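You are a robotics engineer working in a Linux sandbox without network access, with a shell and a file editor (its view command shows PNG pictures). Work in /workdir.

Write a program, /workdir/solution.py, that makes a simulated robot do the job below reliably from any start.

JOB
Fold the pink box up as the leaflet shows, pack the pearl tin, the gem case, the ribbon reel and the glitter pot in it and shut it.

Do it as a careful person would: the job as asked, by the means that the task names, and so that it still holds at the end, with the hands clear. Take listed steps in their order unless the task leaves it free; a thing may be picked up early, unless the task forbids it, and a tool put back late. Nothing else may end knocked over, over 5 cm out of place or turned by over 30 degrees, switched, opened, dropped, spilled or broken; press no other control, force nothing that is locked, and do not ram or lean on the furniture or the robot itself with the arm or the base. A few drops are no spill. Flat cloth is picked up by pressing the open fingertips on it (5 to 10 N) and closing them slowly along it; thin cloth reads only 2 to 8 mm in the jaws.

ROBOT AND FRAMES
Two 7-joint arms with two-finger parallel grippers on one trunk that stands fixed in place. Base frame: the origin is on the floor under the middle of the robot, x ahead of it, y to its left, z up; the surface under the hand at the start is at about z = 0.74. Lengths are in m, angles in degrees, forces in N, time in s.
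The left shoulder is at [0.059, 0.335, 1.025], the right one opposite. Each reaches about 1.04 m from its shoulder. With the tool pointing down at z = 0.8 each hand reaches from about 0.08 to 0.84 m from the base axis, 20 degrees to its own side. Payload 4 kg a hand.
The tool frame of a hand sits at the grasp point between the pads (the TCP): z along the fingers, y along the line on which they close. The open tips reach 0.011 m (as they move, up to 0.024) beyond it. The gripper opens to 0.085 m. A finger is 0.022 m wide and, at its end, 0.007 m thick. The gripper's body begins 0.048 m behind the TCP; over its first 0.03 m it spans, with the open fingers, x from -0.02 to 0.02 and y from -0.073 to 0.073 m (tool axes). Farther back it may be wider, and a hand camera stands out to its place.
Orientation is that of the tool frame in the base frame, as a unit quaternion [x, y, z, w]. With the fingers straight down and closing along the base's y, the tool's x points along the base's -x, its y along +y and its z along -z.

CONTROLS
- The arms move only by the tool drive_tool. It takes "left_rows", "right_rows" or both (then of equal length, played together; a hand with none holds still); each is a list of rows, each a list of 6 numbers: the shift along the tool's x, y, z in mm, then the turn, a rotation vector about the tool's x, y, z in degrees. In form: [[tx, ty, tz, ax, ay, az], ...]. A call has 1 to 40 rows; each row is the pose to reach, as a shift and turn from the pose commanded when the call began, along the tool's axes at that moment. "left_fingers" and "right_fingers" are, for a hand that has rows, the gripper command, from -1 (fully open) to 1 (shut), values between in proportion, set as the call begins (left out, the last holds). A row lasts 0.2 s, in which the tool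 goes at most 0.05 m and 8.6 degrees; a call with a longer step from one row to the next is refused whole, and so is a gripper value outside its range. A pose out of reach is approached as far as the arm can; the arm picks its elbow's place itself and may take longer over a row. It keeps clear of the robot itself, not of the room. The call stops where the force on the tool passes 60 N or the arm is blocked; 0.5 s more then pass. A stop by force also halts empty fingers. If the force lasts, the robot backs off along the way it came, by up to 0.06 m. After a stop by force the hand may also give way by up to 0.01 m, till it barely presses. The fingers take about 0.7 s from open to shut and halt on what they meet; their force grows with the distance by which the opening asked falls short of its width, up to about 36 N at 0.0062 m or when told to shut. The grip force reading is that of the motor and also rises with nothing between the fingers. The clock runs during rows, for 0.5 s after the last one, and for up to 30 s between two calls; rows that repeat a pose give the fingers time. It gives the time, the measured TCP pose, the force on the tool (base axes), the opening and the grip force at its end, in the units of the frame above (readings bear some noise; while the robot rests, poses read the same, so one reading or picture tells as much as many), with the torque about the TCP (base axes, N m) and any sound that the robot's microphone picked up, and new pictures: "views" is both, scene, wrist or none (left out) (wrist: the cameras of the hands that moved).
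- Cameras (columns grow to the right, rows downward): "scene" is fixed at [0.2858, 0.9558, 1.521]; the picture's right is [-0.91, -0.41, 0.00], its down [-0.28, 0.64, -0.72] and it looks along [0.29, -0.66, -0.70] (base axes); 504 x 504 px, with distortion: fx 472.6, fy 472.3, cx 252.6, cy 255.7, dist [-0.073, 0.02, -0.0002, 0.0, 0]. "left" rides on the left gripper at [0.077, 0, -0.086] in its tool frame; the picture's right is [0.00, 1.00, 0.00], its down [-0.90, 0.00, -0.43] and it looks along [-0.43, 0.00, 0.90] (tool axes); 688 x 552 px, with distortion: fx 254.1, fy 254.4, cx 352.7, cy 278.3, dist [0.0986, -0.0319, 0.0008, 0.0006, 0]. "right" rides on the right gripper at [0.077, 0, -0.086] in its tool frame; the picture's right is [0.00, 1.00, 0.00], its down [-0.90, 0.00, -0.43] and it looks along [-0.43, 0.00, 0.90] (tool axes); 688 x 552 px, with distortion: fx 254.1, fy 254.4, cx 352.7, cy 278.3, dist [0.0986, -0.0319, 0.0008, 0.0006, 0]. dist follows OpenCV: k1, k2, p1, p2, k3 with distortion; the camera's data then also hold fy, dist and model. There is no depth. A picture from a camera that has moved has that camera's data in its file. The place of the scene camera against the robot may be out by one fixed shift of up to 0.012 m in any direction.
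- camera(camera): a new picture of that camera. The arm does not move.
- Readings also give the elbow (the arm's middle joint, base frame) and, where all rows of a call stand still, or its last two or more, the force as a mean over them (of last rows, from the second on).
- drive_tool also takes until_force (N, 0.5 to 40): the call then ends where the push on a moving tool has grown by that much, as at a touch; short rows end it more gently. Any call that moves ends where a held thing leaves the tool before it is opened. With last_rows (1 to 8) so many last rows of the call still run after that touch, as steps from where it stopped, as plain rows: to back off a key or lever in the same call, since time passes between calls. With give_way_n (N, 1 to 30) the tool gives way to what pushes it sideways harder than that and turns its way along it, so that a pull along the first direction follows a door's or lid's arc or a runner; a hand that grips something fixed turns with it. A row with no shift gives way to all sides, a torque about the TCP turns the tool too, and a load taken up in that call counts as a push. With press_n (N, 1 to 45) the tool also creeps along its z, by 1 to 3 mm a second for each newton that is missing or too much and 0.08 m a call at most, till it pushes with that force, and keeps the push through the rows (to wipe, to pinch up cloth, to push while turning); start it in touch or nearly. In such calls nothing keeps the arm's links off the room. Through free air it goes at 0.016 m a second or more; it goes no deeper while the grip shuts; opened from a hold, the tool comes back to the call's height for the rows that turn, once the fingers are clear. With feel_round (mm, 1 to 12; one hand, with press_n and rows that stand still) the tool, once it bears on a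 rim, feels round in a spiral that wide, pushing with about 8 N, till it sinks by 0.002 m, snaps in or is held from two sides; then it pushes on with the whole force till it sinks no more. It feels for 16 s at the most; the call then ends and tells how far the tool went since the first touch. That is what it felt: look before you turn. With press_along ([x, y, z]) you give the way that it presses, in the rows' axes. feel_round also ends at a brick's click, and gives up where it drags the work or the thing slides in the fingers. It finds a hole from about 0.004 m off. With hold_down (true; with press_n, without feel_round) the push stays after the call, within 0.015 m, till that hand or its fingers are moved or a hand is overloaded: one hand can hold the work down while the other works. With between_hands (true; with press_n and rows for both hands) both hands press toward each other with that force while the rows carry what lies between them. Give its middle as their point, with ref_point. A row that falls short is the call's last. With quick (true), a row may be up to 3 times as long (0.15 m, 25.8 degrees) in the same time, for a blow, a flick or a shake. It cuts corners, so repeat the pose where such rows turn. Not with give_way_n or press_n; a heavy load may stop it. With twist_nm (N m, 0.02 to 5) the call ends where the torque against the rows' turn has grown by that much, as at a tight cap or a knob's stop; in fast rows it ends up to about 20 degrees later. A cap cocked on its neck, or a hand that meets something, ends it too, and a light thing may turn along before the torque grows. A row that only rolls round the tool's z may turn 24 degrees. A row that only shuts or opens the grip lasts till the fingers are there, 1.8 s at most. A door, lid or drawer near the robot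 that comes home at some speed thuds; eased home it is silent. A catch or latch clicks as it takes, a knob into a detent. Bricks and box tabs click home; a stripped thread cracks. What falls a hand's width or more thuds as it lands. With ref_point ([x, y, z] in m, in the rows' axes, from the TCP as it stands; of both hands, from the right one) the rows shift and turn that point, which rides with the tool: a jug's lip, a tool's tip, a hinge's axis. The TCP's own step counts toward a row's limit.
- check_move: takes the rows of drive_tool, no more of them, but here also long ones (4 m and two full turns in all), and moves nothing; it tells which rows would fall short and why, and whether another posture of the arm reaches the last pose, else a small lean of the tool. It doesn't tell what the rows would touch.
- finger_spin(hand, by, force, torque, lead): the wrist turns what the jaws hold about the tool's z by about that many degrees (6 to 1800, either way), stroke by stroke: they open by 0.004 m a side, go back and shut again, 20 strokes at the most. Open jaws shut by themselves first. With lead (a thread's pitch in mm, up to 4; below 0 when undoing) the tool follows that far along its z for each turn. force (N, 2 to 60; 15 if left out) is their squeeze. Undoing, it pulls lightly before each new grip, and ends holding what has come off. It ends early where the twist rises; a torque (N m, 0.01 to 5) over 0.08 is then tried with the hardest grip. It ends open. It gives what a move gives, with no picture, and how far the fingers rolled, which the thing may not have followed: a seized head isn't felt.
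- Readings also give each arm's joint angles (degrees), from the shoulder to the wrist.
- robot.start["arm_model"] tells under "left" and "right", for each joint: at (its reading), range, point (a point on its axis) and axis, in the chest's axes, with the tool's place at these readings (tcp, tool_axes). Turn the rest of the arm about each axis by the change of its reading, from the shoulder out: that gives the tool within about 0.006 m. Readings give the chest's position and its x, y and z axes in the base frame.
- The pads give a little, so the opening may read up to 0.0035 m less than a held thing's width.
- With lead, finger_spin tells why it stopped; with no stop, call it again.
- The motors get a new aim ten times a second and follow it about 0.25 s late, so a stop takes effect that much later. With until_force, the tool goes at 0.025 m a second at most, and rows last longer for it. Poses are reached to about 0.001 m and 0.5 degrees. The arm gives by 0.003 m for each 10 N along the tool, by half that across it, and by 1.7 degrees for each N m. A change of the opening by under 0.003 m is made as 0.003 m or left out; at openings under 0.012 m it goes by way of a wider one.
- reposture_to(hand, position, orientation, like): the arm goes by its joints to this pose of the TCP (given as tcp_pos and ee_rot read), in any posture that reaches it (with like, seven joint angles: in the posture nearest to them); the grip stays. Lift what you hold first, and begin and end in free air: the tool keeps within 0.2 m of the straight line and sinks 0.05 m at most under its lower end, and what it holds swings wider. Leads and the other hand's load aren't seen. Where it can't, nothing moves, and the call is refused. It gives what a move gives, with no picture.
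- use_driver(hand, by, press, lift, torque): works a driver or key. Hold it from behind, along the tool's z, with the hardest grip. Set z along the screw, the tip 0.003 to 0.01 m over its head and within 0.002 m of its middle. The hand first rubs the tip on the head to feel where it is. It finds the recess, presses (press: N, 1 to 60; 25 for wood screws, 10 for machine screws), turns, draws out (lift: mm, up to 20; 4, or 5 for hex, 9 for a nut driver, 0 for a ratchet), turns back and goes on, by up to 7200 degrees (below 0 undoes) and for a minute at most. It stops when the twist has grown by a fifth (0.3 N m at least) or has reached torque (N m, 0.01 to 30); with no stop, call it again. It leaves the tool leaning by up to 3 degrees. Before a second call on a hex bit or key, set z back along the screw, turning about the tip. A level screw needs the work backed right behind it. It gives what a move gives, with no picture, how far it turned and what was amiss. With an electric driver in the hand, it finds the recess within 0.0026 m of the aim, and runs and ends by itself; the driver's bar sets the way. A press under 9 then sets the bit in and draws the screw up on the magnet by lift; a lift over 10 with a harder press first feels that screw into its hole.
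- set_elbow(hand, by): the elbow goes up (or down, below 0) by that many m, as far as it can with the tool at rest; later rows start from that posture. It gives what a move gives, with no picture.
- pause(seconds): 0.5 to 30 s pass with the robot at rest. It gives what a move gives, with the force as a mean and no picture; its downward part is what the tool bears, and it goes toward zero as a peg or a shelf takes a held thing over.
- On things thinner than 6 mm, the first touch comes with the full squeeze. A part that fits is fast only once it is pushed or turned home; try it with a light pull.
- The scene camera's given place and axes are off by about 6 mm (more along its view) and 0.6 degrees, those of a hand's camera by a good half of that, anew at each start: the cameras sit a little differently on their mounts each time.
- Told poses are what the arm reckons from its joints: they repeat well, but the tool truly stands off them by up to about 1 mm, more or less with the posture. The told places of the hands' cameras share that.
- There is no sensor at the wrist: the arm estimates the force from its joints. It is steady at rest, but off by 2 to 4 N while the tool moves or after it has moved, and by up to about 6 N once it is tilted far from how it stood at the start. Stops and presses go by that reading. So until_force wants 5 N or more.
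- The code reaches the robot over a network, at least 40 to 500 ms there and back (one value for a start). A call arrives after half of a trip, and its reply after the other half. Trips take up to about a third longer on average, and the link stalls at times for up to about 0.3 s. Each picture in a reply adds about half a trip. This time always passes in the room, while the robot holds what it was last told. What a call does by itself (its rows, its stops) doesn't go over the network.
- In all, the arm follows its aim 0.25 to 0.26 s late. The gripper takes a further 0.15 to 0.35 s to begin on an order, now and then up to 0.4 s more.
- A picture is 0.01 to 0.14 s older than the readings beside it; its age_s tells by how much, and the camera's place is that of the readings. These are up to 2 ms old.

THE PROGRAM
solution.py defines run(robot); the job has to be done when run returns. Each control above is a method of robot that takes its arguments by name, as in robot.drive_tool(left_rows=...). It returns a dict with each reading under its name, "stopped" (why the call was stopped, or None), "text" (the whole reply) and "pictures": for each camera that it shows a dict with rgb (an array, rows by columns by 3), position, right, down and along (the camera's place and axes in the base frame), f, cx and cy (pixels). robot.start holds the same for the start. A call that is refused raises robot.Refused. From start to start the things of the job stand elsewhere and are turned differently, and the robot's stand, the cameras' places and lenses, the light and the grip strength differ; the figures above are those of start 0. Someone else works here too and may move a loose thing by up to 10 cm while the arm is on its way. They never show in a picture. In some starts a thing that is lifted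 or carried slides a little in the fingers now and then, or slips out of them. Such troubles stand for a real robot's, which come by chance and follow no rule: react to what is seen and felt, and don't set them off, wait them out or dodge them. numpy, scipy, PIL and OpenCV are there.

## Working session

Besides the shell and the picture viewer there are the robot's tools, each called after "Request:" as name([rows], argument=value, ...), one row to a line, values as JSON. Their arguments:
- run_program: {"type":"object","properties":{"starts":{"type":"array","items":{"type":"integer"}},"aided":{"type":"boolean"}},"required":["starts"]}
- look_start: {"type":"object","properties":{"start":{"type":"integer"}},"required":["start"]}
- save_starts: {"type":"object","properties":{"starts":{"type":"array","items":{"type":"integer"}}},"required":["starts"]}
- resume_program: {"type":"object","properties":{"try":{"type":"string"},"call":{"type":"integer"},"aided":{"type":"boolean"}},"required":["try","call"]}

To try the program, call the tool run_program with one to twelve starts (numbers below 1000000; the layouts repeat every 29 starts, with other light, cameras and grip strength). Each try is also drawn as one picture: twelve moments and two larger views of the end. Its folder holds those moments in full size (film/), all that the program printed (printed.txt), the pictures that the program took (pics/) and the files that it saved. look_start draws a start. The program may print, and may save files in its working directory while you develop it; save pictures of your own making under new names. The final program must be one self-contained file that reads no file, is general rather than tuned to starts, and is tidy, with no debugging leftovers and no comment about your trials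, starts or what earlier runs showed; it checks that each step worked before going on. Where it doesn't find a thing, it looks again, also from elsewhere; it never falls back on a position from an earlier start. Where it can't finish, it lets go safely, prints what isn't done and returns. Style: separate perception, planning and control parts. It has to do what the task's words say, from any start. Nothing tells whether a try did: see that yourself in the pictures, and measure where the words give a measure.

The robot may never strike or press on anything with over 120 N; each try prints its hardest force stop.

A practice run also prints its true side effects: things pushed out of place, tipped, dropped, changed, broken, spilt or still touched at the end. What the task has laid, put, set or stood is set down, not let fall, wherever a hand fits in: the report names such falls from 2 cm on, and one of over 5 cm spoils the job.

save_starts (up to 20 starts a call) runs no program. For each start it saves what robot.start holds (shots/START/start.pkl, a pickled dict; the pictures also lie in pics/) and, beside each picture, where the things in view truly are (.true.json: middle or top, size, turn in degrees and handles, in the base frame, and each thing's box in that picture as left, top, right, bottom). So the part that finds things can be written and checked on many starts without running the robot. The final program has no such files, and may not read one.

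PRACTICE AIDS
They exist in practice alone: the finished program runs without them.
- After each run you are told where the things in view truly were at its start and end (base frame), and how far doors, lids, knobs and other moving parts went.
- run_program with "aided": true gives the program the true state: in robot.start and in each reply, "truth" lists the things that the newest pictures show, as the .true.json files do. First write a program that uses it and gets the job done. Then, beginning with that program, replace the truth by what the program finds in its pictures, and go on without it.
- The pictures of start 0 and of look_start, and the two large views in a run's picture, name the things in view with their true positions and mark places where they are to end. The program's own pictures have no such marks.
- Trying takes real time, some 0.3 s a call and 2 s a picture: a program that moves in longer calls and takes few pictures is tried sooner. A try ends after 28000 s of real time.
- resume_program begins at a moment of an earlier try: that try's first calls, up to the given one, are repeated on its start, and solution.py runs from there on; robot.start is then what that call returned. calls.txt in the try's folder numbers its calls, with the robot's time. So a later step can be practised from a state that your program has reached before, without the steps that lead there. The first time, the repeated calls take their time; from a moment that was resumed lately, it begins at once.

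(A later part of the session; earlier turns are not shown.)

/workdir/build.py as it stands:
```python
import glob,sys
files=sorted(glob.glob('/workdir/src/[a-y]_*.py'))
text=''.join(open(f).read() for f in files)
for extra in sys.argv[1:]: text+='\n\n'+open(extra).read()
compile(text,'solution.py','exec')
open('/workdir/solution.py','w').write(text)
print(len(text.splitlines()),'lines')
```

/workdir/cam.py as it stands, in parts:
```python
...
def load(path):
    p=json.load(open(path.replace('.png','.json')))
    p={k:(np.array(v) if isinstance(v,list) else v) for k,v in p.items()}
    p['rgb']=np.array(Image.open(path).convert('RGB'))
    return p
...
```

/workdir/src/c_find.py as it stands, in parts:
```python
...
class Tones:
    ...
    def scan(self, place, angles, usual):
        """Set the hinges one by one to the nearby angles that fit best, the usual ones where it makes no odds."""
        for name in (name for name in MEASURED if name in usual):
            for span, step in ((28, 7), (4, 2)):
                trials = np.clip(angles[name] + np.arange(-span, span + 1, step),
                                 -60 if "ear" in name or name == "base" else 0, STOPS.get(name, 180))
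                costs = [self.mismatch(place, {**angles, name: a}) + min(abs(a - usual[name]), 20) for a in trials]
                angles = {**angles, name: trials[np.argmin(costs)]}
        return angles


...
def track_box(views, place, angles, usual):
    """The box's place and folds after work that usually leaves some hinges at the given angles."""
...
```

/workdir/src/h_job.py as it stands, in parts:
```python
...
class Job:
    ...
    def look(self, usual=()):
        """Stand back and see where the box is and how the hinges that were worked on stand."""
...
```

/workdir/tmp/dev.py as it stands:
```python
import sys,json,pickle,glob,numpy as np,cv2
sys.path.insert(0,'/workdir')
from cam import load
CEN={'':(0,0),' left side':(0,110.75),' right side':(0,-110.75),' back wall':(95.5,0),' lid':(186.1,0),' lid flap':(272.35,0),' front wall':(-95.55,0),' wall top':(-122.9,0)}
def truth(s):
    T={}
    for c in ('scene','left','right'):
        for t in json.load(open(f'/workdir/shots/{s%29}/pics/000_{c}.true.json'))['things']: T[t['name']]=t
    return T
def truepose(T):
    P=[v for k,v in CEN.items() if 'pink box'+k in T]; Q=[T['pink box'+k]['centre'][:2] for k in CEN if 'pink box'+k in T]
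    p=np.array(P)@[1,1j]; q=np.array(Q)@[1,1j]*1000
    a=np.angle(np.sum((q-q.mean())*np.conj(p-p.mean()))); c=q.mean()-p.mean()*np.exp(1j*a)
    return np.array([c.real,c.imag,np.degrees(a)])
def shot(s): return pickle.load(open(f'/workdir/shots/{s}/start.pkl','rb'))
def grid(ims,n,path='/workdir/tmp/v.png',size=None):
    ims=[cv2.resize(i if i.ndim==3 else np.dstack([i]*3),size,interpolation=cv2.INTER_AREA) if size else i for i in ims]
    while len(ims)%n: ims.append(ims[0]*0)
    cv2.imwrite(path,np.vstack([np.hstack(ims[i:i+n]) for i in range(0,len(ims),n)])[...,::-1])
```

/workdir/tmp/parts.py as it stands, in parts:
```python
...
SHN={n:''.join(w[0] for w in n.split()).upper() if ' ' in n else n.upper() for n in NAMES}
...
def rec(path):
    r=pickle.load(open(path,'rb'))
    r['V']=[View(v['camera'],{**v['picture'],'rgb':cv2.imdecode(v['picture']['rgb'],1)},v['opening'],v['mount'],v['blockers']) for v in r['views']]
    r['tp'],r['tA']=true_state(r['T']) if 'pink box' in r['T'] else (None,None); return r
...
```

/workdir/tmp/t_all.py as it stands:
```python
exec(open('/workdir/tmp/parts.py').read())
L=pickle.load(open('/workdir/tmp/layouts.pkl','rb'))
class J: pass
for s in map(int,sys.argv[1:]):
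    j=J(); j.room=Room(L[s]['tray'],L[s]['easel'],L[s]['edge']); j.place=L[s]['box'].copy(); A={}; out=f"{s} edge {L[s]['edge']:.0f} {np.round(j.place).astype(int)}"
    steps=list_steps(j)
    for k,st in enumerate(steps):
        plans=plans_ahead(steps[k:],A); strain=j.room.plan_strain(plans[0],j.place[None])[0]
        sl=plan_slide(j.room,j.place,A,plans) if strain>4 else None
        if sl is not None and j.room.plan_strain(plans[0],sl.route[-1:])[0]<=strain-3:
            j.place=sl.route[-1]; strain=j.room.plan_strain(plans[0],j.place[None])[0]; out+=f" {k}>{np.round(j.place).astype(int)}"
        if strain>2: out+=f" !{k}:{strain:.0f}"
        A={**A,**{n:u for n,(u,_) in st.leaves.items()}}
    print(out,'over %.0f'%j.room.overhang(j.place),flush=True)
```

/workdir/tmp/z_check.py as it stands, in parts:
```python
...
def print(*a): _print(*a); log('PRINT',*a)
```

```bash
cd /workdir; grep -h -o -E "[LR][BF]E -?[0-9]+/-?[0-9]+ *$" runs/06[1-5]_*/log.txt | grep -v 999 | awk '{a[$1]=a[$1]" "$2} END{for(k in a) print k,a[k]}'; echo; grep -h -o -E "q[0-9.]+ [LR][BF]E -?[0-9]+/999 *$" runs/07[03]_*/log.txt | sed 's#/999##' | awk '{a[$2]=a[$2]" "$3} END{for(k in a) print k,a[k]}'; grep -h -o -E "FW .*" runs/07[03]_*/log.txt | sed 's#/999##g' | tr '\n' ';'
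```

```text
RFE  78/75 76/74 77/76 78/76 78/76 75/74 73/73 78/76 79/77 78/77 75/75 77/77 66/75 77/75 65/77 77/76 79/77 66/74 77/75 79/79 77/76 65/77 64/74
LBE  -14/-13 106/101 -16/-14 -16/-17 -18/-12 0/100 102/101 -16/-17 104/100 -12/-12 102/101 -16/-15 108/101 -16/-13 104/101 -12/-10 104/100 -18/-17 102/100 -16/-12 106/101 -14/-15 102/102 -11/-12 102/100 -13/-13 104/101 -2/-9 102/102 -13/-13 106/101 -18/-10 -18/-13 104/100 -2/0 21/-10 106/102 -13/-11 104/101 -18/-19 102/101 -15/-13 102/101 -13/-12 76/100 103/100 -13/-13 102/100
LFE  77/74 75/75 79/75 78/75 75/74 77/75 78/76 77/76 75/73 77/75 79/75 66/75 75/73 78/74 64/74 72/72 77/75 79/77 77/76 64/76 62/76 80/80 79/76 77/74
RBE  -14/-13 102/103 -2/-1 -12/-12 -16/-13 102/102 -14/-13 102/102 -14/-13 102/101 -2/-1 102/103 -14/-13 104/101 -14/-13 134/102 -12/-12 102/103 -14/-14 102/103 -14/-13 100/103 -9/-12 102/102 -11/-11 102/103 -15/-13 102/101 -15/-13 102/102 -13/-12 -7/-14 104/103 5/-11 102/102 -16/-13 102/101 -15/-13 104/101 -15/-13 104/102 -16/-13 102/103 -15/-13 102/102

RFE  68 77 70 79 79 68 79 77 77 79 79 65 77 79 77 75 67 68 66 79 79 77 79 77
LBE  77 104 104 102 104 102 76 104 74 104 106 102 102 102 100 104 102 102 76 104 102 76 102 102 75 103 102 104 76 104 75 103
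RBE  100 104 102 102 102 134 102 102 106 102 102 106 102 102 104 100 102 84 102 102 102 104 102 102
LFE  75 77 77 77 77 75 64 78 79 77 79 77 77 72 77 62 82 62 79 74 79 79 66 62 79 79 77
FW 20 IW 49 clicks 0;FW 89 WT 86 IW 92 clicks 2;FW 20 IW 49 clicks 0;FW 90 WT 86 IW 92 clicks 2;FW 1 IW 0 clicks 0;FW 21 IW 49 clicks 0;FW 91 WT 86 IW 92 clicks 2;FW 21 IW 49 clicks 0;FW 54 WT 43 IW 70 clicks 0;FW 91 WT 86 IW 92 clicks 2;FW 23 IW 49 clicks 0;FW 89 WT 86 IW 92 clicks 2;FW 24 IW 49 clicks 0;FW 57 WT 43 IW 70 clicks 0;FW 90 WT 86 IW 92 clicks 2;FW 22 IW 49 clicks 0;FW 56 WT 43 IW 70 clicks 0;FW 89 WT 86 IW 92 clicks 2;FW 20 IW 49 clicks 0;FW 90 WT 86 IW 92 clicks 2;FW 20 IW 49 clicks 0;FW 89 WT 86 IW 92 clicks 2;FW 21 IW 49 clicks 0;FW 90 WT 86 IW 92 clicks 2;FW 23 IW 49 clicks 0;FW 90 WT 86 IW 92 clicks 2;FW 20 IW 49 clicks 0;FW 91 WT 86 IW 92 clicks 2;FW 22 IW 49 clicks 0;FW 90 WT 86 IW 92 clicks 2;FW 23 IW 49 clicks 0;FW 90 WT 86 IW 92 clicks 2;FW 22 IW 49 clicks 0;FW 90 WT 86 IW 92 clicks 2;FW 22 IW 49 clicks 0;FW 89 WT 86 IW 92 clicks 2;FW 22 IW 49 clicks 0;FW 91 WT 86 IW 92 clicks 2;FW 23 IW 49 clicks 0;FW 90 WT 86 IW 92 clicks 2;FW 1 IW 0 clicks 0;FW 22 IW 49 clicks 0;FW 90 WT 86 IW 92 clicks 2;FW 22 IW 49 clicks 0;FW 90 WT 86 IW 92 clicks 2;FW 22 IW 49 clicks 0;FW 90 WT 86 IW 92 clicks 2;FW 22 IW 49 clicks 0;FW 90 WT 86 IW 92 clicks 2;FW 21 IW 49 clicks 0;FW 90 WT 86 IW 92 clicks 2;FW 22 IW 49 clicks 0;FW 55 WT 43 IW 70 clicks 0;FW 90 WT 86 IW 92 clicks 2;
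```

```bash
cd /workdir; sed -i 's/for span, step in ((28, 7), (4, 2)):/for span, step in ((28, 7), (21, 7), (4, 2)):/' src/c_find.py; cat > tmp/t_f.py <<'E'
exec(open('/workdir/tmp/parts.py').read())
from multiprocessing import Pool
fs=[]
for f in sorted(glob.glob('runs/06[25]_*/rec*look.pkl')+glob.glob('runs/07[03]_*/rec*look.pkl')):
    r=pickle.load(open(f,'rb'))
    if len(r['changed'])==1 and 'ear' in list(r['changed'])[0]: fs.append(f)
def one(f):
    r=rec(f); n,=r['changed']; u={n:79 if 'front' in n else 102}
    p,A,q=track_box(r['V'],r['place'],r['angles'],u)
    return SHN[n],f"{A[n]:.0f}"+(f"/{r['tA'][n]:.0f}" if r['tA'] and abs(r['tA'][n]-A[n])>7 else '')
out={}
with Pool(os.cpu_count()) as P:
    for k,v in P.map(one,fs): out.setdefault(k,[]).append(v)
for k,v in out.items(): print(k,' '.join(v))
E
sed -i '1a import os' tmp/t_f.py; nproc; time OMP_NUM_THREADS=1 python3 tmp/t_f.py
```

```text
2
LFE 77 79 77 74 76 78 42/75 75 78 77 72 76 79 77 79 78 80 78 78 75 77 77 78 78 76 76 78 79 77 78 76 77 78 77 76 82 78 79 74 79 79 77 76 79 78 78
RFE 76 74 79 80 80 75 77 77 77 79 76 79 76 77 79 77 80 76 77 77 78 80 79 80 79 77 77 79 79 77 77 78 77 75 79 78 81 79 79 77 78 77
LBE 109/101 104 104 102 96 102 102 104 103 106 95 106 98 95 102 98 103 98 104 104 104 102 104 95 97 104 102 104 102 102 102 102 96 104 96 96 106 104 96 104 102 102 88 103 98 96 102 104 96 103
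RBE 103 97 102 98 97 100 100 98 102 102 100 102 102 104 104 102 102 100 104 101 102 96 100 102 102 106 102 100 106 102 100 104 100 100 102 98 102 102 98 102 98
real	4m13.847s
user	8m2.618s
sys	0m4.102s
```

```bash
cd /workdir; export OMP_NUM_THREADS=1; python3 tmp/mock.py 9 | tail -32; (python3 tmp/t_all.py $(seq 0 14) > tmp/o1.txt & python3 tmp/t_all.py $(seq 15 28) > tmp/o2.txt; wait); cat tmp/o1.txt tmp/o2.txt | sed 's/  */ /g'
```

```text
13 [382. 194.  -4.] []
55 [382. 194.  -4.] ['left side', 'left front ear', 'left back ear']
94 [382. 194.  -4.] ['right side', 'right front ear', 'right back ear']
116 [517. 119.  -4.] []
137 [517. 119.  -4.] ['left front ear']
156 [517. 119.  -4.] ['right front ear']
207 [517. 119.  -4.] ['front wall', 'inner wall']
255 [517. 119.  -4.] ['front wall', 'wall top', 'inner wall']
289 [517. 119.  -4.] ['left back ear']
322 [517. 119.  -4.] ['right back ear']
341 [412. 134.   1.] []
389 [412. 134.   1.] ['back wall', 'base']
421 [412. 134.   1.] ['left wing']
452 [412. 134.   1.] ['right wing']
478 [412. 134.   1.] ['flap']
501 [412. 134.   1.] ['base']
heading pearl tin 0
heading pearl tin 0
heading gem case -28
heading gem case -28
heading ribbon reel 0
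heading ribbon reel 0
heading glitter pot 0
heading glitter pot 0
601 [412. 134.   1.] []
663 [412. 134.   1.] ['back wall', 'lid', 'flap']
308 calls 663.3999999999996
0 edge 255 [520 167 13] 7>[415 167 -2] over -86
1 edge 150 [530 141 78] !0:3 1>[455 111 3] 11>[410 111 3] over -184
2 edge 300 [565 209 -39] 1>[445 194 1] 9>[400 179 1] over -26
3 edge 246 [473 16 4] 1>[503 31 -6] 8>[383 106 4] over -60
4 edge 243 [520 155 -32] 1>[445 155 -2] 3>[445 125 3] 11>[415 170 -2] over -97
5 edge 201 [474 222 -32] 1>[564 177 -7] 7>[414 162 -2] over -138
6 edge 255 [459 120 -9] 1>[444 165 1] !9:3 10>[414 165 1] over -86
7 edge 198 [381 155 12] 2>[456 95 2] 11>[411 125 2] over -138
8 edge 306 [498 170 125] 1>[438 140 0] 3>[438 125 5] 11>[408 95 5] over -24
9 edge 198 [382 194 -4] 2>[517 119 -4] 8>[412 134 1] over -140
10 edge 198 [401 259 9] 2>[431 214 4] 9>[401 184 -1] over -130
11 edge 246 [508 93 -30] 1>[448 123 0] !3:2 11>[418 153 0] over -101
12 edge 204 [414 136 -20] 1>[444 151 0] 10>[414 151 0] over -138
13 edge 288 [527 105 24] 2>[512 60 -6] 8>[407 90 4] over -42
14 edge 300 [478 159 -2] 1>[448 189 3] 9>[418 174 -2] over -44
15 edge 300 [532 230 -16] 3>[442 200 9] 9>[412 170 -1] over -39
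16 edge 252 [494 212 120] 1>[449 137 0] !10:2 11>[419 152 0] over -95
17 edge 222 [400 143 3] 1>[445 158 3] 9>[415 158 -2] over -119
18 edge 195 [456 265 51] !0:21 1>[441 265 6] 7>[396 190 1] over -128
19 edge 192 [432 195 -30] 1>[447 165 0] 9>[402 165 0] over -138
20 edge 306 [524 235 -46] 3>[419 145 9] 10>[419 160 -1] over -40
21 edge 207 [442 52 118] 1>[472 52 -2] !4:3 8>[397 82 3] over -115
22 edge 198 [374 134 -12] 1>[449 104 3] 9>[389 74 8] over -109
23 edge 249 [500 104 -20] 1>[455 119 0] 11>[410 119 0] over -89
24 edge 354 [571 126 131] 1>[451 126 1] 11>[436 201 6] over -3
25 edge 210 [460 168 143] 1>[445 123 3] !2:2 11>[415 153 -2] over -131
26 edge 204 [412 62 -13] 1>[442 137 2] !10:2 11>[412 137 2] over -133
27 edge 255 [419 163 -27] 1>[449 118 3] 11>[419 163 -2] over -91
28 edge 198 [489 61 -31] 1>[504 61 -6] 8>[399 76 4] over -124
```

```bash
cd /workdir; python3 build.py tmp/z_check.py
```

```text
1790 lines
```

Request:
run_program(starts=[174,178,179,180,181,185,186,187,191,193,194,197])

```text
start 174: the program ran to its end; ended at 861 s after 406 calls; force stops 0; side effects: none; picture: runs/076_start174/film.png
truly, at the start (base frame, m): pink box middle [0.52, 0.167, 0.741], turned -77.0 degrees; pearl tin middle [0.489, -0.076, 0.754], turned -8.0 degrees; pink box inside top [0.522, 0.167, 0.743], turned -77.0 degrees; gem case middle [0.572, -0.088, 0.754], turned -8.0 degrees; ribbon reel middle [0.476, -0.159, 0.754], turned -8.0 degrees; glitter pot middle [0.559, -0.172, 0.754], turned -8.0 degrees; pink box left side middle [0.496, 0.275, 0.741], turned to 0.0 degrees (shut 90.0, open 0.0); pink box left back ear middle [0.589, 0.296, 0.741], turned to 0.0 degrees (shut 90.0, open 0.0); pink box back wall middle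 [0.614, 0.188, 0.741], turned to -0.0 degrees (shut 90.0, open 0.0); pink box left front ear middle [0.401, 0.253, 0.741], turned to -0.0 degrees (shut 90.0, open 0.0); pink box front wall middle [0.427, 0.146, 0.741], turned to -0.0 degrees (shut 90.0, open 0.0); pink box wall top middle [0.4, 0.139, 0.741], turned to -0.0 degrees (shut 90.0, open 0.0); pink box left lid wing middle [0.682, 0.307, 0.741], turned to 0.0 degrees (shut 90.0, open 0.0); pink box right side middle [0.545, 0.059, 0.741], turned to 0.0 degrees (shut 90.0, open 0.0); pink box lid middle [0.702, 0.209, 0.741], turned to 0.0 degrees (shut 90.0, open 0.0); pink box inner wall middle [0.374, 0.133, 0.741], turned to 0.0 degrees (shut 90.0, open 0.0)
truly, at the end (base frame, m): pink box right lid wing middle [0.417, 0.099, 0.77], turned to 100.9 degrees (shut 90.0, open 0.0); pink box left lid wing middle [0.422, 0.256, 0.77], turned to 101.0 degrees (shut 90.0, open 0.0); pink box right side middle [0.413, 0.091, 0.766], turned to 89.8 degrees (shut 90.0, open 0.0); pink box left side middle [0.418, 0.264, 0.766], turned to 89.5 degrees (shut 90.0, open 0.0); pink box lid middle [0.422, 0.177, 0.788], turned to 94.0 degrees (shut 90.0, open 0.0); pink box back wall middle [0.488, 0.175, 0.766], turned to 87.6 degrees (shut 90.0, open 0.0); pink box wall top middle [0.347, 0.179, 0.79], turned to 83.0 degrees (shut 90.0, open 0.0); pink box lid flap middle [0.355, 0.179, 0.766], turned to 85.2 degrees (shut 90.0, open 0.0); pink box inner wall middle [0.35, 0.179, 0.767], turned to 96.5 degrees (shut 90.0, open 0.0); pink box front wall middle [0.344, 0.179, 0.766], turned to 89.5 degrees (shut 90.0, open 0.0); supplies tray middle [0.524, -0.124, 0.745], turned -8.0 degrees
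truly, parts that move: pink box left side turns from 90 (shut) to 0 (open) degrees: 0 at the start, 0 to 146.5 on the way, 89.5 at the end; pink box left back ear turns from 90 (shut) to 0 (open) degrees: 0 at the start, -27.9 to 170.6 on the way, 90.1 at the end; pink box back wall turns from 90 (shut) to 0 (open) degrees: -0 at the start, -0.7 to 91.4 on the way, 87.6 at the end; pink box left front ear turns from 90 (shut) to 0 (open) degrees: -0 at the start, -27.9 to 146.6 on the way, 89.6 at the end; pink box front wall turns from 90 (shut) to 0 (open) degrees: -0 at the start, -0.1 to 90.7 on the way, 89.5 at the end; pink box wall top turns from 90 (shut) to 0 (open) degrees: -0 at the start, -0 to 86.1 on the way, 83 at the end; pink box left lid wing turns from 90 (shut) to 0 (open) degrees: 0 at the start, 0 to 172 on the way, 101 at the end; pink box right side turns from 90 (shut) to 0 (open) degrees: 0 at the start, 0 to 146.5 on the way, 89.8 at the end

start 178: the program ran to its end; ended at 1032 s after 428 calls; force stops 0; side effects: none; picture: runs/076_start178/film.png
truly, at the start (base frame, m): pink box middle [0.52, 0.155, 0.741], turned -122.0 degrees; pearl tin middle [0.395, -0.066, 0.754], turned -52.0 degrees; pink box inside top [0.521, 0.154, 0.743], turned -122.0 degrees; gem case middle [0.447, -0.133, 0.754], turned -52.0 degrees; ribbon reel middle [0.329, -0.118, 0.754], turned -52.0 degrees; glitter pot middle [0.38, -0.184, 0.754], turned -52.0 degrees; pink box front wall middle [0.439, 0.206, 0.741], turned to -0.0 degrees (shut 90.0, open 0.0); pink box left side middle [0.579, 0.249, 0.741], turned to 0.0 degrees (shut 90.0, open 0.0); pink box wall top middle [0.416, 0.22, 0.741], turned to -0.0 degrees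 (shut 90.0, open 0.0); pink box left front ear middle [0.496, 0.3, 0.741], turned to -0.0 degrees (shut 90.0, open 0.0); pink box inner wall middle [0.393, 0.235, 0.741], turned to 0.0 degrees (shut 90.0, open 0.0); pink box back wall middle [0.601, 0.104, 0.741], turned to -0.0 degrees (shut 90.0, open 0.0); pink box right side middle [0.461, 0.061, 0.741], turned to 0.0 degrees (shut 90.0, open 0.0); pink box right front ear middle [0.379, 0.113, 0.741], turned to -0.0 degrees (shut 90.0, open 0.0); pink box left back ear middle [0.659, 0.198, 0.741], turned to 0.0 degrees (shut 90.0, open 0.0); pink box right back ear middle [0.542, 0.011, 0.741], turned to 0.0 degrees (shut 90.0, open 0.0)
truly, at the end (base frame, m): pink box right lid wing middle [0.413, 0.105, 0.77], turned to 101.1 degrees (shut 90.0, open 0.0); pink box left lid wing middle [0.419, 0.262, 0.77], turned to 101.3 degrees (shut 90.0, open 0.0); pink box right side middle [0.408, 0.097, 0.766], turned to 89.5 degrees (shut 90.0, open 0.0); pink box left side middle [0.415, 0.27, 0.766], turned to 89.5 degrees (shut 90.0, open 0.0); pink box lid middle [0.418, 0.183, 0.788], turned to 93.9 degrees (shut 90.0, open 0.0); pink box back wall middle [0.484, 0.181, 0.766], turned to 87.6 degrees (shut 90.0, open 0.0); pink box wall top middle [0.343, 0.186, 0.79], turned to 87.4 degrees (shut 90.0, open 0.0); pink box lid flap middle [0.351, 0.186, 0.766], turned to 85.8 degrees (shut 90.0, open 0.0); pink box inner wall middle [0.347, 0.186, 0.766], turned to 91.7 degrees (shut 90.0, open 0.0); pink box front wall middle [0.34, 0.186, 0.766], turned to 89.4 degrees (shut 90.0, open 0.0); supplies tray middle [0.388, -0.125, 0.745], turned -52.0 degrees; box leaflet middle [0.797, 0.521, 0.873], turned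 -93.0 degrees
truly, parts that move: pink box front wall turns from 90 (shut) to 0 (open) degrees: -0 at the start, -0.1 to 90.6 on the way, 89.4 at the end; pink box left side turns from 90 (shut) to 0 (open) degrees: 0 at the start, 0 to 145.8 on the way, 89.5 at the end; pink box wall top turns from 90 (shut) to 0 (open) degrees: -0 at the start, -0 to 89.9 on the way, 87.4 at the end; pink box left front ear turns from 90 (shut) to 0 (open) degrees: -0 at the start, -27.2 to 145 on the way, 89.6 at the end; pink box inner wall turns from 90 (shut) to 0 (open) degrees: 0 at the start, 0 to 130.3 on the way, 91.7 at the end; pink box back wall turns from 90 (shut) to 0 (open) degrees: -0 at the start, -0.8 to 91.3 on the way, 87.6 at the end; pink box right side turns from 90 (shut) to 0 (open) degrees: 0 at the start, 0 to 146.5 on the way, 89.5 at the end; pink box right front ear turns from 90 (shut) to 0 (open) degrees: -0 at the start, -27.9 to 150.9 on the way, 89.6 at the end

start 179: the program ran to its end; ended at 841 s after 424 calls; force stops 0; side effects: none; picture: runs/076_start179/film.png
truly, at the start (base frame, m): pink box middle [0.474, 0.222, 0.741], turned -122.0 degrees; pearl tin middle [0.392, -0.007, 0.754], turned -56.0 degrees; pink box inside top [0.475, 0.221, 0.743], turned -122.0 degrees; gem case middle [0.439, -0.077, 0.754], turned -56.0 degrees; ribbon reel middle [0.323, -0.055, 0.754], turned -56.0 degrees; glitter pot middle [0.37, -0.124, 0.754], turned -56.0 degrees; pink box front wall middle [0.393, 0.273, 0.741], turned to -0.0 degrees (shut 90.0, open 0.0); pink box left side middle [0.533, 0.315, 0.741], turned to 0.0 degrees (shut 90.0, open 0.0); pink box left front ear middle [0.45, 0.367, 0.741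], turned to -0.0 degrees (shut 90.0, open 0.0); pink box wall top middle [0.37, 0.288, 0.741], turned to -0.0 degrees (shut 90.0, open 0.0); pink box inner wall middle [0.347, 0.302, 0.741], turned to 0.0 degrees (shut 90.0, open 0.0); pink box back wall middle [0.554, 0.171, 0.741], turned to -0.0 degrees (shut 90.0, open 0.0); pink box left back ear middle [0.613, 0.264, 0.741], turned to 0.0 degrees (shut 90.0, open 0.0); pink box right side middle [0.414, 0.128, 0.741], turned to 0.0 degrees (shut 90.0, open 0.0); pink box right front ear middle [0.332, 0.181, 0.741], turned to -0.0 degrees (shut 90.0, open 0.0); supplies tray middle [0.381, -0.066, 0.745], turned -56.0 degrees
truly, at the end (base frame, m): pink box right lid wing middle [0.424, 0.096, 0.77], turned to 100.7 degrees (shut 90.0, open 0.0); pink box left lid wing middle [0.417, 0.253, 0.77], turned to 100.7 degrees (shut 90.0, open 0.0); pink box right side middle [0.42, 0.088, 0.766], turned to 89.5 degrees (shut 90.0, open 0.0); pink box left side middle [0.412, 0.261, 0.766], turned to 89.5 degrees (shut 90.0, open 0.0); pink box lid middle [0.423, 0.174, 0.788], turned to 93.7 degrees (shut 90.0, open 0.0); pink box back wall middle [0.489, 0.177, 0.766], turned to 87.7 degrees (shut 90.0, open 0.0); pink box wall top middle [0.348, 0.171, 0.79], turned to 88.6 degrees (shut 90.0, open 0.0); pink box lid flap middle [0.356, 0.172, 0.767], turned to 85.9 degrees (shut 90.0, open 0.0); pink box inner wall middle [0.351, 0.171, 0.766], turned to 90.6 degrees (shut 90.0, open 0.0); pink box front wall middle [0.344, 0.171, 0.766], turned to 89.4 degrees (shut 90.0, open 0.0); supplies tray middle [0.381, -0.066, 0.745], turned -56.0 degrees; box leaflet middle [0.775, 0.519, 0.873], turned -79.0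 degrees
truly, parts that move: pink box front wall turns from 90 (shut) to 0 (open) degrees: -0 at the start, -0.1 to 90.7 on the way, 89.4 at the end; pink box left side turns from 90 (shut) to 0 (open) degrees: 0 at the start, 0 to 146.5 on the way, 89.5 at the end; pink box left front ear turns from 90 (shut) to 0 (open) degrees: -0 at the start, -27.9 to 144.7 on the way, 89.6 at the end; pink box wall top turns from 90 (shut) to 0 (open) degrees: -0 at the start, -0 to 91.5 on the way, 88.6 at the end; pink box inner wall turns from 90 (shut) to 0 (open) degrees: 0 at the start, 0 to 134.9 on the way, 90.6 at the end; pink box back wall turns from 90 (shut) to 0 (open) degrees: -0 at the start, -0.7 to 91.4 on the way, 87.7 at the end; pink box left back ear turns from 90 (shut) to 0 (open) degrees: 0 at the start, -27.9 to 166.6 on the way, 91.4 at the end; pink box right side turns from 90 (shut) to 0 (open) degrees: 0 at the start, 0 to 144.7 on the way, 89.5 at the end
pearl tin: something is in the fingers' way

start 180: the program ran to its end; ended at 927 s after 436 calls; force stops 0; side effects: none; picture: runs/076_start180/film.png
truly, at the start (base frame, m): pink box middle [0.459, 0.121, 0.741], turned -99.0 degrees; pearl tin middle [0.458, -0.216, 0.754], turned 137.0 degrees; pink box inside top [0.46, 0.12, 0.743], turned -99.0 degrees; gem case middle [0.397, -0.159, 0.754], turned 137.0 degrees; ribbon reel middle [0.515, -0.154, 0.754], turned 137.0 degrees; glitter pot middle [0.454, -0.097, 0.754], turned 137.0 degrees; supplies tray middle [0.456, -0.157, 0.745], turned 137.0 degrees; pink box right side middle [0.441, 0.011, 0.741], turned to 0.0 degrees (shut 90.0, open 0.0); pink box front wall middle [0.364, 0.136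, 0.741], turned to -0.0 degrees (shut 90.0, open 0.0); pink box back wall middle [0.553, 0.105, 0.741], turned to -0.0 degrees (shut 90.0, open 0.0); pink box wall top middle [0.337, 0.141, 0.741], turned to -0.0 degrees (shut 90.0, open 0.0); pink box right front ear middle [0.345, 0.027, 0.741], turned to -0.0 degrees (shut 90.0, open 0.0); pink box left side middle [0.477, 0.23, 0.741], turned to 0.0 degrees (shut 90.0, open 0.0); pink box right back ear middle [0.535, -0.004, 0.741], turned to 0.0 degrees (shut 90.0, open 0.0); pink box inner wall middle [0.311, 0.145, 0.741], turned to 0.0 degrees (shut 90.0, open 0.0); pink box left front ear middle [0.38, 0.245, 0.741], turned to -0.0 degrees (shut 90.0, open 0.0)
truly, at the end (base frame, m): pink box right lid wing middle [0.417, 0.094, 0.77], turned to 101.2 degrees (shut 90.0, open 0.0); pink box left lid wing middle [0.412, 0.251, 0.77], turned to 101.1 degrees (shut 90.0, open 0.0); pink box right side middle [0.413, 0.086, 0.766], turned to 89.6 degrees (shut 90.0, open 0.0); pink box left side middle [0.407, 0.259, 0.766], turned to 89.6 degrees (shut 90.0, open 0.0); pink box lid middle [0.417, 0.173, 0.787], turned to 94.0 degrees (shut 90.0, open 0.0); pink box back wall middle [0.482, 0.175, 0.766], turned to 87.8 degrees (shut 90.0, open 0.0); pink box wall top middle [0.341, 0.17, 0.79], turned to 84.8 degrees (shut 90.0, open 0.0); pink box lid flap middle [0.35, 0.171, 0.766], turned to 85.8 degrees (shut 90.0, open 0.0); pink box inner wall middle [0.345, 0.171, 0.766], turned to 94.3 degrees (shut 90.0, open 0.0); pink box front wall middle [0.338, 0.17, 0.766], turned to 89.4 degrees (shut 90.0, open 0.0); supplies tray middle [0.456, -0.157, 0.745], turned 137.0 degrees; box leaflet middle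 [0.841, 0.456, 0.873], turned -76.0 degrees
truly, parts that move: pink box right side turns from 90 (shut) to 0 (open) degrees: 0 at the start, 0 to 146.6 on the way, 89.6 at the end; pink box front wall turns from 90 (shut) to 0 (open) degrees: -0 at the start, -0.1 to 90.7 on the way, 89.4 at the end; pink box back wall turns from 90 (shut) to 0 (open) degrees: -0 at the start, -0.9 to 91.3 on the way, 87.8 at the end; pink box wall top turns from 90 (shut) to 0 (open) degrees: -0 at the start, -0 to 85.4 on the way, 84.8 at the end; pink box right front ear turns from 90 (shut) to 0 (open) degrees: -0 at the start, -27.9 to 153.6 on the way, 89.6 at the end; pink box left side turns from 90 (shut) to 0 (open) degrees: 0 at the start, 0 to 146.6 on the way, 89.6 at the end; pink box right back ear turns from 90 (shut) to 0 (open) degrees: 0 at the start, -27.9 to 172 on the way, 92.8 at the end; pink box inner wall turns from 90 (shut) to 0 (open) degrees: 0 at the start, 0 to 126.5 on the way, 94.3 at the end

start 181: the program ran to its end; ended at 918 s after 459 calls; force stops 0; side effects: none; picture: runs/076_start181/film.png
truly, at the start (base frame, m): pink box middle [0.381, 0.155, 0.741], turned -78.0 degrees; pearl tin middle [0.496, -0.22, 0.754], turned 160.0 degrees; pink box inside top [0.383, 0.156, 0.743], turned -78.0 degrees; gem case middle [0.417, -0.191, 0.754], turned 160.0 degrees; ribbon reel middle [0.525, -0.141, 0.754], turned 160.0 degrees; glitter pot middle [0.446, -0.112, 0.754], turned 160.0 degrees; pink box back wall middle [0.475, 0.176, 0.741], turned to -0.0 degrees (shut 90.0, open 0.0); supplies tray middle [0.471, -0.166, 0.745], turned 160.0 degrees; pink box right back ear middle [0.498, 0.068, 0.741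], turned to 0.0 degrees (shut 90.0, open 0.0); pink box right side middle [0.405, 0.047, 0.741], turned to 0.0 degrees (shut 90.0, open 0.0); pink box left back ear middle [0.451, 0.284, 0.741], turned to 0.0 degrees (shut 90.0, open 0.0); pink box left side middle [0.358, 0.263, 0.741], turned to 0.0 degrees (shut 90.0, open 0.0); pink box lid middle [0.563, 0.195, 0.741], turned to 0.0 degrees (shut 90.0, open 0.0); pink box front wall middle [0.288, 0.135, 0.741], turned to -0.0 degrees (shut 90.0, open 0.0); pink box right lid wing middle [0.588, 0.098, 0.741], turned to 0.0 degrees (shut 90.0, open 0.0); pink box wall top middle [0.261, 0.129, 0.741], turned to -0.0 degrees (shut 90.0, open 0.0)
truly, at the end (base frame, m): pink box left lid wing middle [0.386, 0.135, 0.771], turned to 100.9 degrees (shut 90.0, open 0.0); pink box right lid wing middle [0.407, -0.021, 0.771], turned to 100.8 degrees (shut 90.0, open 0.0); pink box right side middle [0.404, -0.029, 0.766], turned to 89.5 degrees (shut 90.0, open 0.0); pink box left side middle [0.381, 0.143, 0.766], turned to 89.4 degrees (shut 90.0, open 0.0); pink box lid middle [0.399, 0.058, 0.788], turned to 93.3 degrees (shut 90.0, open 0.0); pink box back wall middle [0.464, 0.066, 0.766], turned to 87.6 degrees (shut 90.0, open 0.0); pink box wall top middle [0.324, 0.047, 0.79], turned to 86.3 degrees (shut 90.0, open 0.0); pink box lid flap middle [0.333, 0.048, 0.768], turned to 86.3 degrees (shut 90.0, open 0.0); supplies tray middle [0.471, -0.166, 0.745], turned 160.0 degrees; pink box inner wall middle [0.328, 0.048, 0.766], turned to 92.9 degrees (shut 90.0, open 0.0); pink box front wall middle [0.321, 0.047, 0.766], turned to 89.4 degrees (shut 90.0, open 0.0)
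truly, parts that move: pink box back wall turns from 90 (shut) to 0 (open) degrees: -0 at the start, -0.8 to 91.3 on the way, 87.6 at the end; pink box right back ear turns from 90 (shut) to 0 (open) degrees: 0 at the start, -27.9 to 169.6 on the way, 90.7 at the end; pink box right side turns from 90 (shut) to 0 (open) degrees: 0 at the start, 0 to 146.5 on the way, 89.5 at the end; pink box left back ear turns from 90 (shut) to 0 (open) degrees: 0 at the start, -37.6 to 170 on the way, 90.5 at the end; pink box left side turns from 90 (shut) to 0 (open) degrees: 0 at the start, 0 to 148.9 on the way, 89.4 at the end; pink box lid turns from 90 (shut) to 0 (open) degrees: 0 at the start, -0.4 to 93.3 on the way, 93.3 at the end; pink box front wall turns from 90 (shut) to 0 (open) degrees: -0 at the start, -0 to 90.7 on the way, 89.4 at the end; pink box right lid wing turns from 90 (shut) to 0 (open) degrees: 0 at the start, 0 to 172 on the way, 100.8 at the end
crease the right wing: the card's edge keeps slipping off the fingers

start 185: the program ran to its end; ended at 899 s after 426 calls; force stops 0; side effects: none; picture: runs/076_start185/film.png
truly, at the start (base frame, m): pink box middle [0.508, 0.093, 0.741], turned -120.0 degrees; pearl tin middle [0.409, -0.169, 0.754], turned 21.0 degrees; pink box inside top [0.51, 0.092, 0.743], turned -120.0 degrees; gem case middle [0.487, -0.139, 0.754], turned 21.0 degrees; ribbon reel middle [0.438, -0.247, 0.754], turned 21.0 degrees; glitter pot middle [0.517, -0.218, 0.754], turned 21.0 degrees; pink box left side middle [0.564, 0.189, 0.741], turned to 0.0 degrees (shut 90.0, open 0.0); pink box left front ear middle [0.479, 0.238, 0.741], turned to -0.0 degrees (shut 90.0, open 0.0);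 pink box front wall middle [0.426, 0.141, 0.741], turned to -0.0 degrees (shut 90.0, open 0.0); pink box wall top middle [0.402, 0.155, 0.741], turned to -0.0 degrees (shut 90.0, open 0.0); pink box left back ear middle [0.646, 0.141, 0.741], turned to 0.0 degrees (shut 90.0, open 0.0); pink box inner wall middle [0.378, 0.168, 0.741], turned to 0.0 degrees (shut 90.0, open 0.0); pink box back wall middle [0.591, 0.045, 0.741], turned to -0.0 degrees (shut 90.0, open 0.0); supplies tray middle [0.463, -0.193, 0.745], turned 21.0 degrees; pink box right side middle [0.453, -0.003, 0.741], turned to 0.0 degrees (shut 90.0, open 0.0); pink box right front ear middle [0.369, 0.046, 0.741], turned to -0.0 degrees (shut 90.0, open 0.0)
truly, at the end (base frame, m): pink box left lid wing middle [0.419, 0.23, 0.771], turned to 100.8 degrees (shut 90.0, open 0.0); pink box right lid wing middle [0.416, 0.072, 0.771], turned to 99.4 degrees (shut 90.0, open 0.0); pink box left side middle [0.415, 0.238, 0.766], turned to 89.4 degrees (shut 90.0, open 0.0); pink box right side middle [0.411, 0.065, 0.766], turned to 89.4 degrees (shut 90.0, open 0.0); pink box lid middle [0.42, 0.151, 0.788], turned to 93.2 degrees (shut 90.0, open 0.0); pink box back wall middle [0.486, 0.15, 0.766], turned to 87.6 degrees (shut 90.0, open 0.0); pink box wall top middle [0.345, 0.153, 0.79], turned to 89.0 degrees (shut 90.0, open 0.0); pink box inner wall middle [0.348, 0.153, 0.766], turned to 90.2 degrees (shut 90.0, open 0.0); pink box front wall middle [0.341, 0.153, 0.766], turned to 89.4 degrees (shut 90.0, open 0.0); supplies tray middle [0.463, -0.193, 0.745], turned 21.0 degrees; box leaflet middle [0.695, 0.571, 0.873], turned -72.0 degrees
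truly, parts that move: pink box left side turns from 90 (shut) to 0 (open) degrees: 0 at the start, 0 to 145.6 on the way, 89.4 at the end; pink box left front ear turns from 90 (shut) to 0 (open) degrees: -0 at the start, -26.4 to 150 on the way, 89.6 at the end; pink box front wall turns from 90 (shut) to 0 (open) degrees: -0 at the start, -0.1 to 90.7 on the way, 89.4 at the end; pink box wall top turns from 90 (shut) to 0 (open) degrees: -0 at the start, -0.3 to 91.5 on the way, 89 at the end; pink box left back ear turns from 90 (shut) to 0 (open) degrees: 0 at the start, -26.4 to 171.2 on the way, 91.4 at the end; pink box inner wall turns from 90 (shut) to 0 (open) degrees: 0 at the start, -1 to 136.2 on the way, 90.2 at the end; pink box back wall turns from 90 (shut) to 0 (open) degrees: -0 at the start, -0.7 to 92 on the way, 87.6 at the end; pink box right side turns from 90 (shut) to 0 (open) degrees: 0 at the start, 0 to 146 on the way, 89.4 at the end

start 186: the program ran to its end; ended at 895 s after 451 calls; force stops 0; side effects: none; picture: runs/076_start186/film.png
truly, at the start (base frame, m): pink box middle [0.414, 0.136, 0.741], turned -110.0 degrees; pearl tin middle [0.523, -0.137, 0.754], turned -117.0 degrees; pink box inside top [0.415, 0.135, 0.743], turned -110.0 degrees; gem case middle [0.486, -0.212, 0.754], turned -117.0 degrees; ribbon reel middle [0.448, -0.099, 0.754], turned -117.0 degrees; glitter pot middle [0.411, -0.174, 0.754], turned -117.0 degrees; pink box back wall middle [0.504, 0.104, 0.741], turned to -0.0 degrees (shut 90.0, open 0.0); pink box left side middle [0.451, 0.24, 0.741], turned to 0.0 degrees (shut 90.0, open 0.0); pink box front wall middle [0.323, 0.168, 0.741], turned to -0.0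 degrees (shut 90.0, open 0.0); pink box left back ear middle [0.54, 0.208, 0.741], turned to 0.0 degrees (shut 90.0, open 0.0); supplies tray middle [0.467, -0.156, 0.745], turned -117.0 degrees; pink box right side middle [0.377, 0.032, 0.741], turned to 0.0 degrees (shut 90.0, open 0.0); pink box wall top middle [0.297, 0.177, 0.741], turned to -0.0 degrees (shut 90.0, open 0.0); pink box left front ear middle [0.359, 0.273, 0.741], turned to -0.0 degrees (shut 90.0, open 0.0); pink box right back ear middle [0.466, 0.0, 0.741], turned to 0.0 degrees (shut 90.0, open 0.0); pink box inner wall middle [0.272, 0.186, 0.741], turned to 0.0 degrees (shut 90.0, open 0.0)
truly, at the end (base frame, m): pink box left lid wing middle [0.421, 0.24, 0.77], turned to 100.8 degrees (shut 90.0, open 0.0); pink box right lid wing middle [0.414, 0.083, 0.77], turned to 100.9 degrees (shut 90.0, open 0.0); pink box left side middle [0.416, 0.248, 0.766], turned to 89.5 degrees (shut 90.0, open 0.0); pink box right side middle [0.409, 0.075, 0.766], turned to 89.5 degrees (shut 90.0, open 0.0); pink box lid middle [0.42, 0.161, 0.788], turned to 93.8 degrees (shut 90.0, open 0.0); pink box back wall middle [0.485, 0.158, 0.766], turned to 87.6 degrees (shut 90.0, open 0.0); pink box wall top middle [0.344, 0.164, 0.79], turned to 85.2 degrees (shut 90.0, open 0.0); pink box lid flap middle [0.353, 0.164, 0.767], turned to 85.9 degrees (shut 90.0, open 0.0); pink box inner wall middle [0.348, 0.164, 0.766], turned to 94.0 degrees (shut 90.0, open 0.0); pink box front wall middle [0.341, 0.164, 0.766], turned to 89.4 degrees (shut 90.0, open 0.0); supplies tray middle [0.467, -0.156, 0.745], turned -117.0 degrees; box leaflet middle [0.725, 0.557, 0.873], turned -85.0 degrees
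truly, parts that move: pink box back wall turns from 90 (shut) to 0 (open) degrees: -0 at the start, -0.8 to 92.4 on the way, 87.6 at the end; pink box left side turns from 90 (shut) to 0 (open) degrees: 0 at the start, 0 to 146.7 on the way, 89.5 at the end; pink box front wall turns from 90 (shut) to 0 (open) degrees: -0 at the start, -0.1 to 90.7 on the way, 89.4 at the end; pink box left back ear turns from 90 (shut) to 0 (open) degrees: 0 at the start, -27.9 to 168.7 on the way, 90.1 at the end; pink box right side turns from 90 (shut) to 0 (open) degrees: 0 at the start, 0 to 146.5 on the way, 89.5 at the end; pink box wall top turns from 90 (shut) to 0 (open) degrees: -0 at the start, -0 to 85.7 on the way, 85.2 at the end; pink box left front ear turns from 90 (shut) to 0 (open) degrees: -0 at the start, -27.9 to 149.7 on the way, 89.6 at the end; pink box right back ear turns from 90 (shut) to 0 (open) degrees: 0 at the start, -27.9 to 169.7 on the way, 90.1 at the end
gem case: the right fingers stand at 0 mm and do not hold what they should

start 187: the program ran to its end; ended at 895 s after 441 calls; force stops 0; side effects: none; picture: runs/076_start187/film.png
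truly, at the start (base frame, m): pink box middle [0.527, 0.104, 0.741], turned -66.0 degrees; pearl tin middle [0.583, -0.213, 0.754], turned -152.0 degrees; pink box inside top [0.528, 0.105, 0.743], turned -66.0 degrees; gem case middle [0.509, -0.253, 0.754], turned -152.0 degrees; ribbon reel middle [0.543, -0.139, 0.754], turned -152.0 degrees; glitter pot middle [0.469, -0.178, 0.754], turned -152.0 degrees; pink box front wall middle [0.439, 0.066, 0.741], turned to -0.0 degrees (shut 90.0, open 0.0); pink box wall top middle [0.414, 0.055, 0.741], turned to -0.0 degrees (shut 90.0, open 0.0); pink box left front ear middle [0.393, 0.166, 0.741], turned to -0.0 degrees (shut 90.0, open 0.0); pink box inner wall middle [0.389, 0.044, 0.741], turned to 0.0 degrees (shut 90.0, open 0.0); pink box left side middle [0.482, 0.206, 0.741], turned to 0.0 degrees (shut 90.0, open 0.0); supplies tray middle [0.526, -0.196, 0.745], turned -152.0 degrees; pink box right front ear middle [0.482, -0.036, 0.741], turned to -0.0 degrees (shut 90.0, open 0.0); pink box right side middle [0.571, 0.003, 0.741], turned to 0.0 degrees (shut 90.0, open 0.0); pink box back wall middle [0.614, 0.143, 0.741], turned to -0.0 degrees (shut 90.0, open 0.0); pink box left back ear middle [0.569, 0.244, 0.741], turned to 0.0 degrees (shut 90.0, open 0.0)
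truly, at the end (base frame, m): pink box left lid wing middle [0.411, 0.196, 0.77], turned to 101.0 degrees (shut 90.0, open 0.0); pink box right lid wing middle [0.411, 0.039, 0.77], turned to 100.9 degrees (shut 90.0, open 0.0); pink box right side middle [0.407, 0.031, 0.766], turned to 89.5 degrees (shut 90.0, open 0.0); pink box left side middle [0.407, 0.204, 0.766], turned to 89.5 degrees (shut 90.0, open 0.0); pink box lid middle [0.414, 0.118, 0.788], turned to 93.6 degrees (shut 90.0, open 0.0); pink box back wall middle [0.479, 0.118, 0.766], turned to 87.7 degrees (shut 90.0, open 0.0); pink box wall top middle [0.338, 0.118, 0.79], turned to 85.5 degrees (shut 90.0, open 0.0); pink box lid flap middle [0.346, 0.118, 0.767], turned to 86.1 degrees (shut 90.0, open 0.0); pink box inner wall middle [0.342, 0.118, 0.766], turned to 93.7 degrees (shut 90.0, open 0.0); pink box front wall middle [0.335, 0.118, 0.766], turned to 89.4 degrees (shut 90.0, open 0.0); supplies tray middle [0.526, -0.196, 0.745], turned -152.0 degrees; box leaflet middle [0.73, 0.524, 0.873], turned -86.0 degrees
truly, parts that move: pink box front wall turns from 90 (shut) to 0 (open) degrees: -0 at the start, -0.1 to 90.6 on the way, 89.4 at the end; pink box wall top turns from 90 (shut) to 0 (open) degrees: -0 at the start, -0 to 86.6 on the way, 85.5 at the end; pink box left front ear turns from 90 (shut) to 0 (open) degrees: -0 at the start, -27.9 to 147.2 on the way, 89.6 at the end; pink box inner wall turns from 90 (shut) to 0 (open) degrees: 0 at the start, -0.1 to 125.5 on the way, 93.7 at the end; pink box left side turns from 90 (shut) to 0 (open) degrees: 0 at the start, 0 to 146.5 on the way, 89.5 at the end; pink box right front ear turns from 90 (shut) to 0 (open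) degrees: -0 at the start, -26 to 150.3 on the way, 89.6 at the end; pink box right side turns from 90 (shut) to 0 (open) degrees: 0 at the start, 0 to 145.4 on the way, 89.5 at the end; pink box back wall turns from 90 (shut) to 0 (open) degrees: -0 at the start, -0.7 to 91.3 on the way, 87.7 at the end

start 191: the program ran to its end; ended at 927 s after 433 calls; force stops 0; side effects: none; picture: runs/076_start191/film.png
truly, at the start (base frame, m): pink box middle [0.4, 0.144, 0.741], turned -87.0 degrees; pearl tin middle [0.395, -0.078, 0.754], turned -89.0 degrees; pink box inside top [0.402, 0.144, 0.743], turned -87.0 degrees; gem case middle [0.397, -0.162, 0.754], turned -89.0 degrees; ribbon reel middle [0.311, -0.079, 0.754], turned -89.0 degrees; glitter pot middle [0.313, -0.163, 0.754], turned -89.0 degrees; pink box left side middle [0.394, 0.254, 0.741], turned to 0.0 degrees (shut 90.0, open 0.0); pink box back wall middle [0.495, 0.149, 0.741], turned to -0.0 degrees (shut 90.0, open 0.0); pink box left back ear middle [0.489, 0.259, 0.741], turned to 0.0 degrees (shut 90.0, open 0.0); pink box front wall middle [0.304, 0.138, 0.741], turned to -0.0 degrees (shut 90.0, open 0.0); pink box left front ear middle [0.297, 0.249, 0.741], turned to -0.0 degrees (shut 90.0, open 0.0); supplies tray middle [0.354, -0.12, 0.745], turned -89.0 degrees; pink box wall top middle [0.277, 0.137, 0.741], turned to -0.0 degrees (shut 90.0, open 0.0); pink box right side middle [0.406, 0.033, 0.741], turned to 0.0 degrees (shut 90.0, open 0.0); pink box right back ear middle [0.501, 0.038, 0.741], turned to 0.0 degrees (shut 90.0, open 0.0); pink box lid middle [0.586, 0.154, 0.741], turned to 0.0 degrees (shut 90.0, open 0.0)
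truly, at the end (base frame, m): pink box right lid wing middle [0.418, 0.087, 0.77], turned to 100.6 degrees (shut 90.0, open 0.0); pink box left lid wing middle [0.415, 0.244, 0.77], turned to 100.6 degrees (shut 90.0, open 0.0); pink box right side middle [0.413, 0.079, 0.766], turned to 89.4 degrees (shut 90.0, open 0.0); pink box left side middle [0.41, 0.252, 0.766], turned to 89.4 degrees (shut 90.0, open 0.0); pink box lid middle [0.419, 0.166, 0.788], turned to 93.8 degrees (shut 90.0, open 0.0); pink box back wall middle [0.484, 0.167, 0.766], turned to 87.5 degrees (shut 90.0, open 0.0); pink box wall top middle [0.343, 0.164, 0.79], turned to 85.9 degrees (shut 90.0, open 0.0); pink box lid flap middle [0.352, 0.164, 0.767], turned to 85.8 degrees (shut 90.0, open 0.0); pink box inner wall middle [0.347, 0.164, 0.766], turned to 93.3 degrees (shut 90.0, open 0.0); pink box front wall middle [0.34, 0.164, 0.766], turned to 89.4 degrees (shut 90.0, open 0.0); supplies tray middle [0.354, -0.12, 0.745], turned -89.0 degrees
truly, parts that move: pink box left side turns from 90 (shut) to 0 (open) degrees: 0 at the start, 0 to 148.2 on the way, 89.4 at the end; pink box back wall turns from 90 (shut) to 0 (open) degrees: -0 at the start, -0.8 to 91.2 on the way, 87.5 at the end; pink box left back ear turns from 90 (shut) to 0 (open) degrees: 0 at the start, -34.7 to 169.5 on the way, 89.5 at the end; pink box front wall turns from 90 (shut) to 0 (open) degrees: -0 at the start, -0 to 90.7 on the way, 89.4 at the end; pink box left front ear turns from 90 (shut) to 0 (open) degrees: -0 at the start, -34.7 to 145.3 on the way, 89.6 at the end; pink box wall top turns from 90 (shut) to 0 (open) degrees: -0 at the start, -0 to 86.8 on the way, 85.9 at the end; pink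 box right side turns from 90 (shut) to 0 (open) degrees: 0 at the start, 0 to 146.7 on the way, 89.4 at the end; pink box right back ear turns from 90 (shut) to 0 (open) degrees: 0 at the start, -27.9 to 171.3 on the way, 89.5 at the end

start 193: the program ran to its end; ended at 958 s after 430 calls; force stops 0; side effects: none; picture: runs/076_start193/film.png
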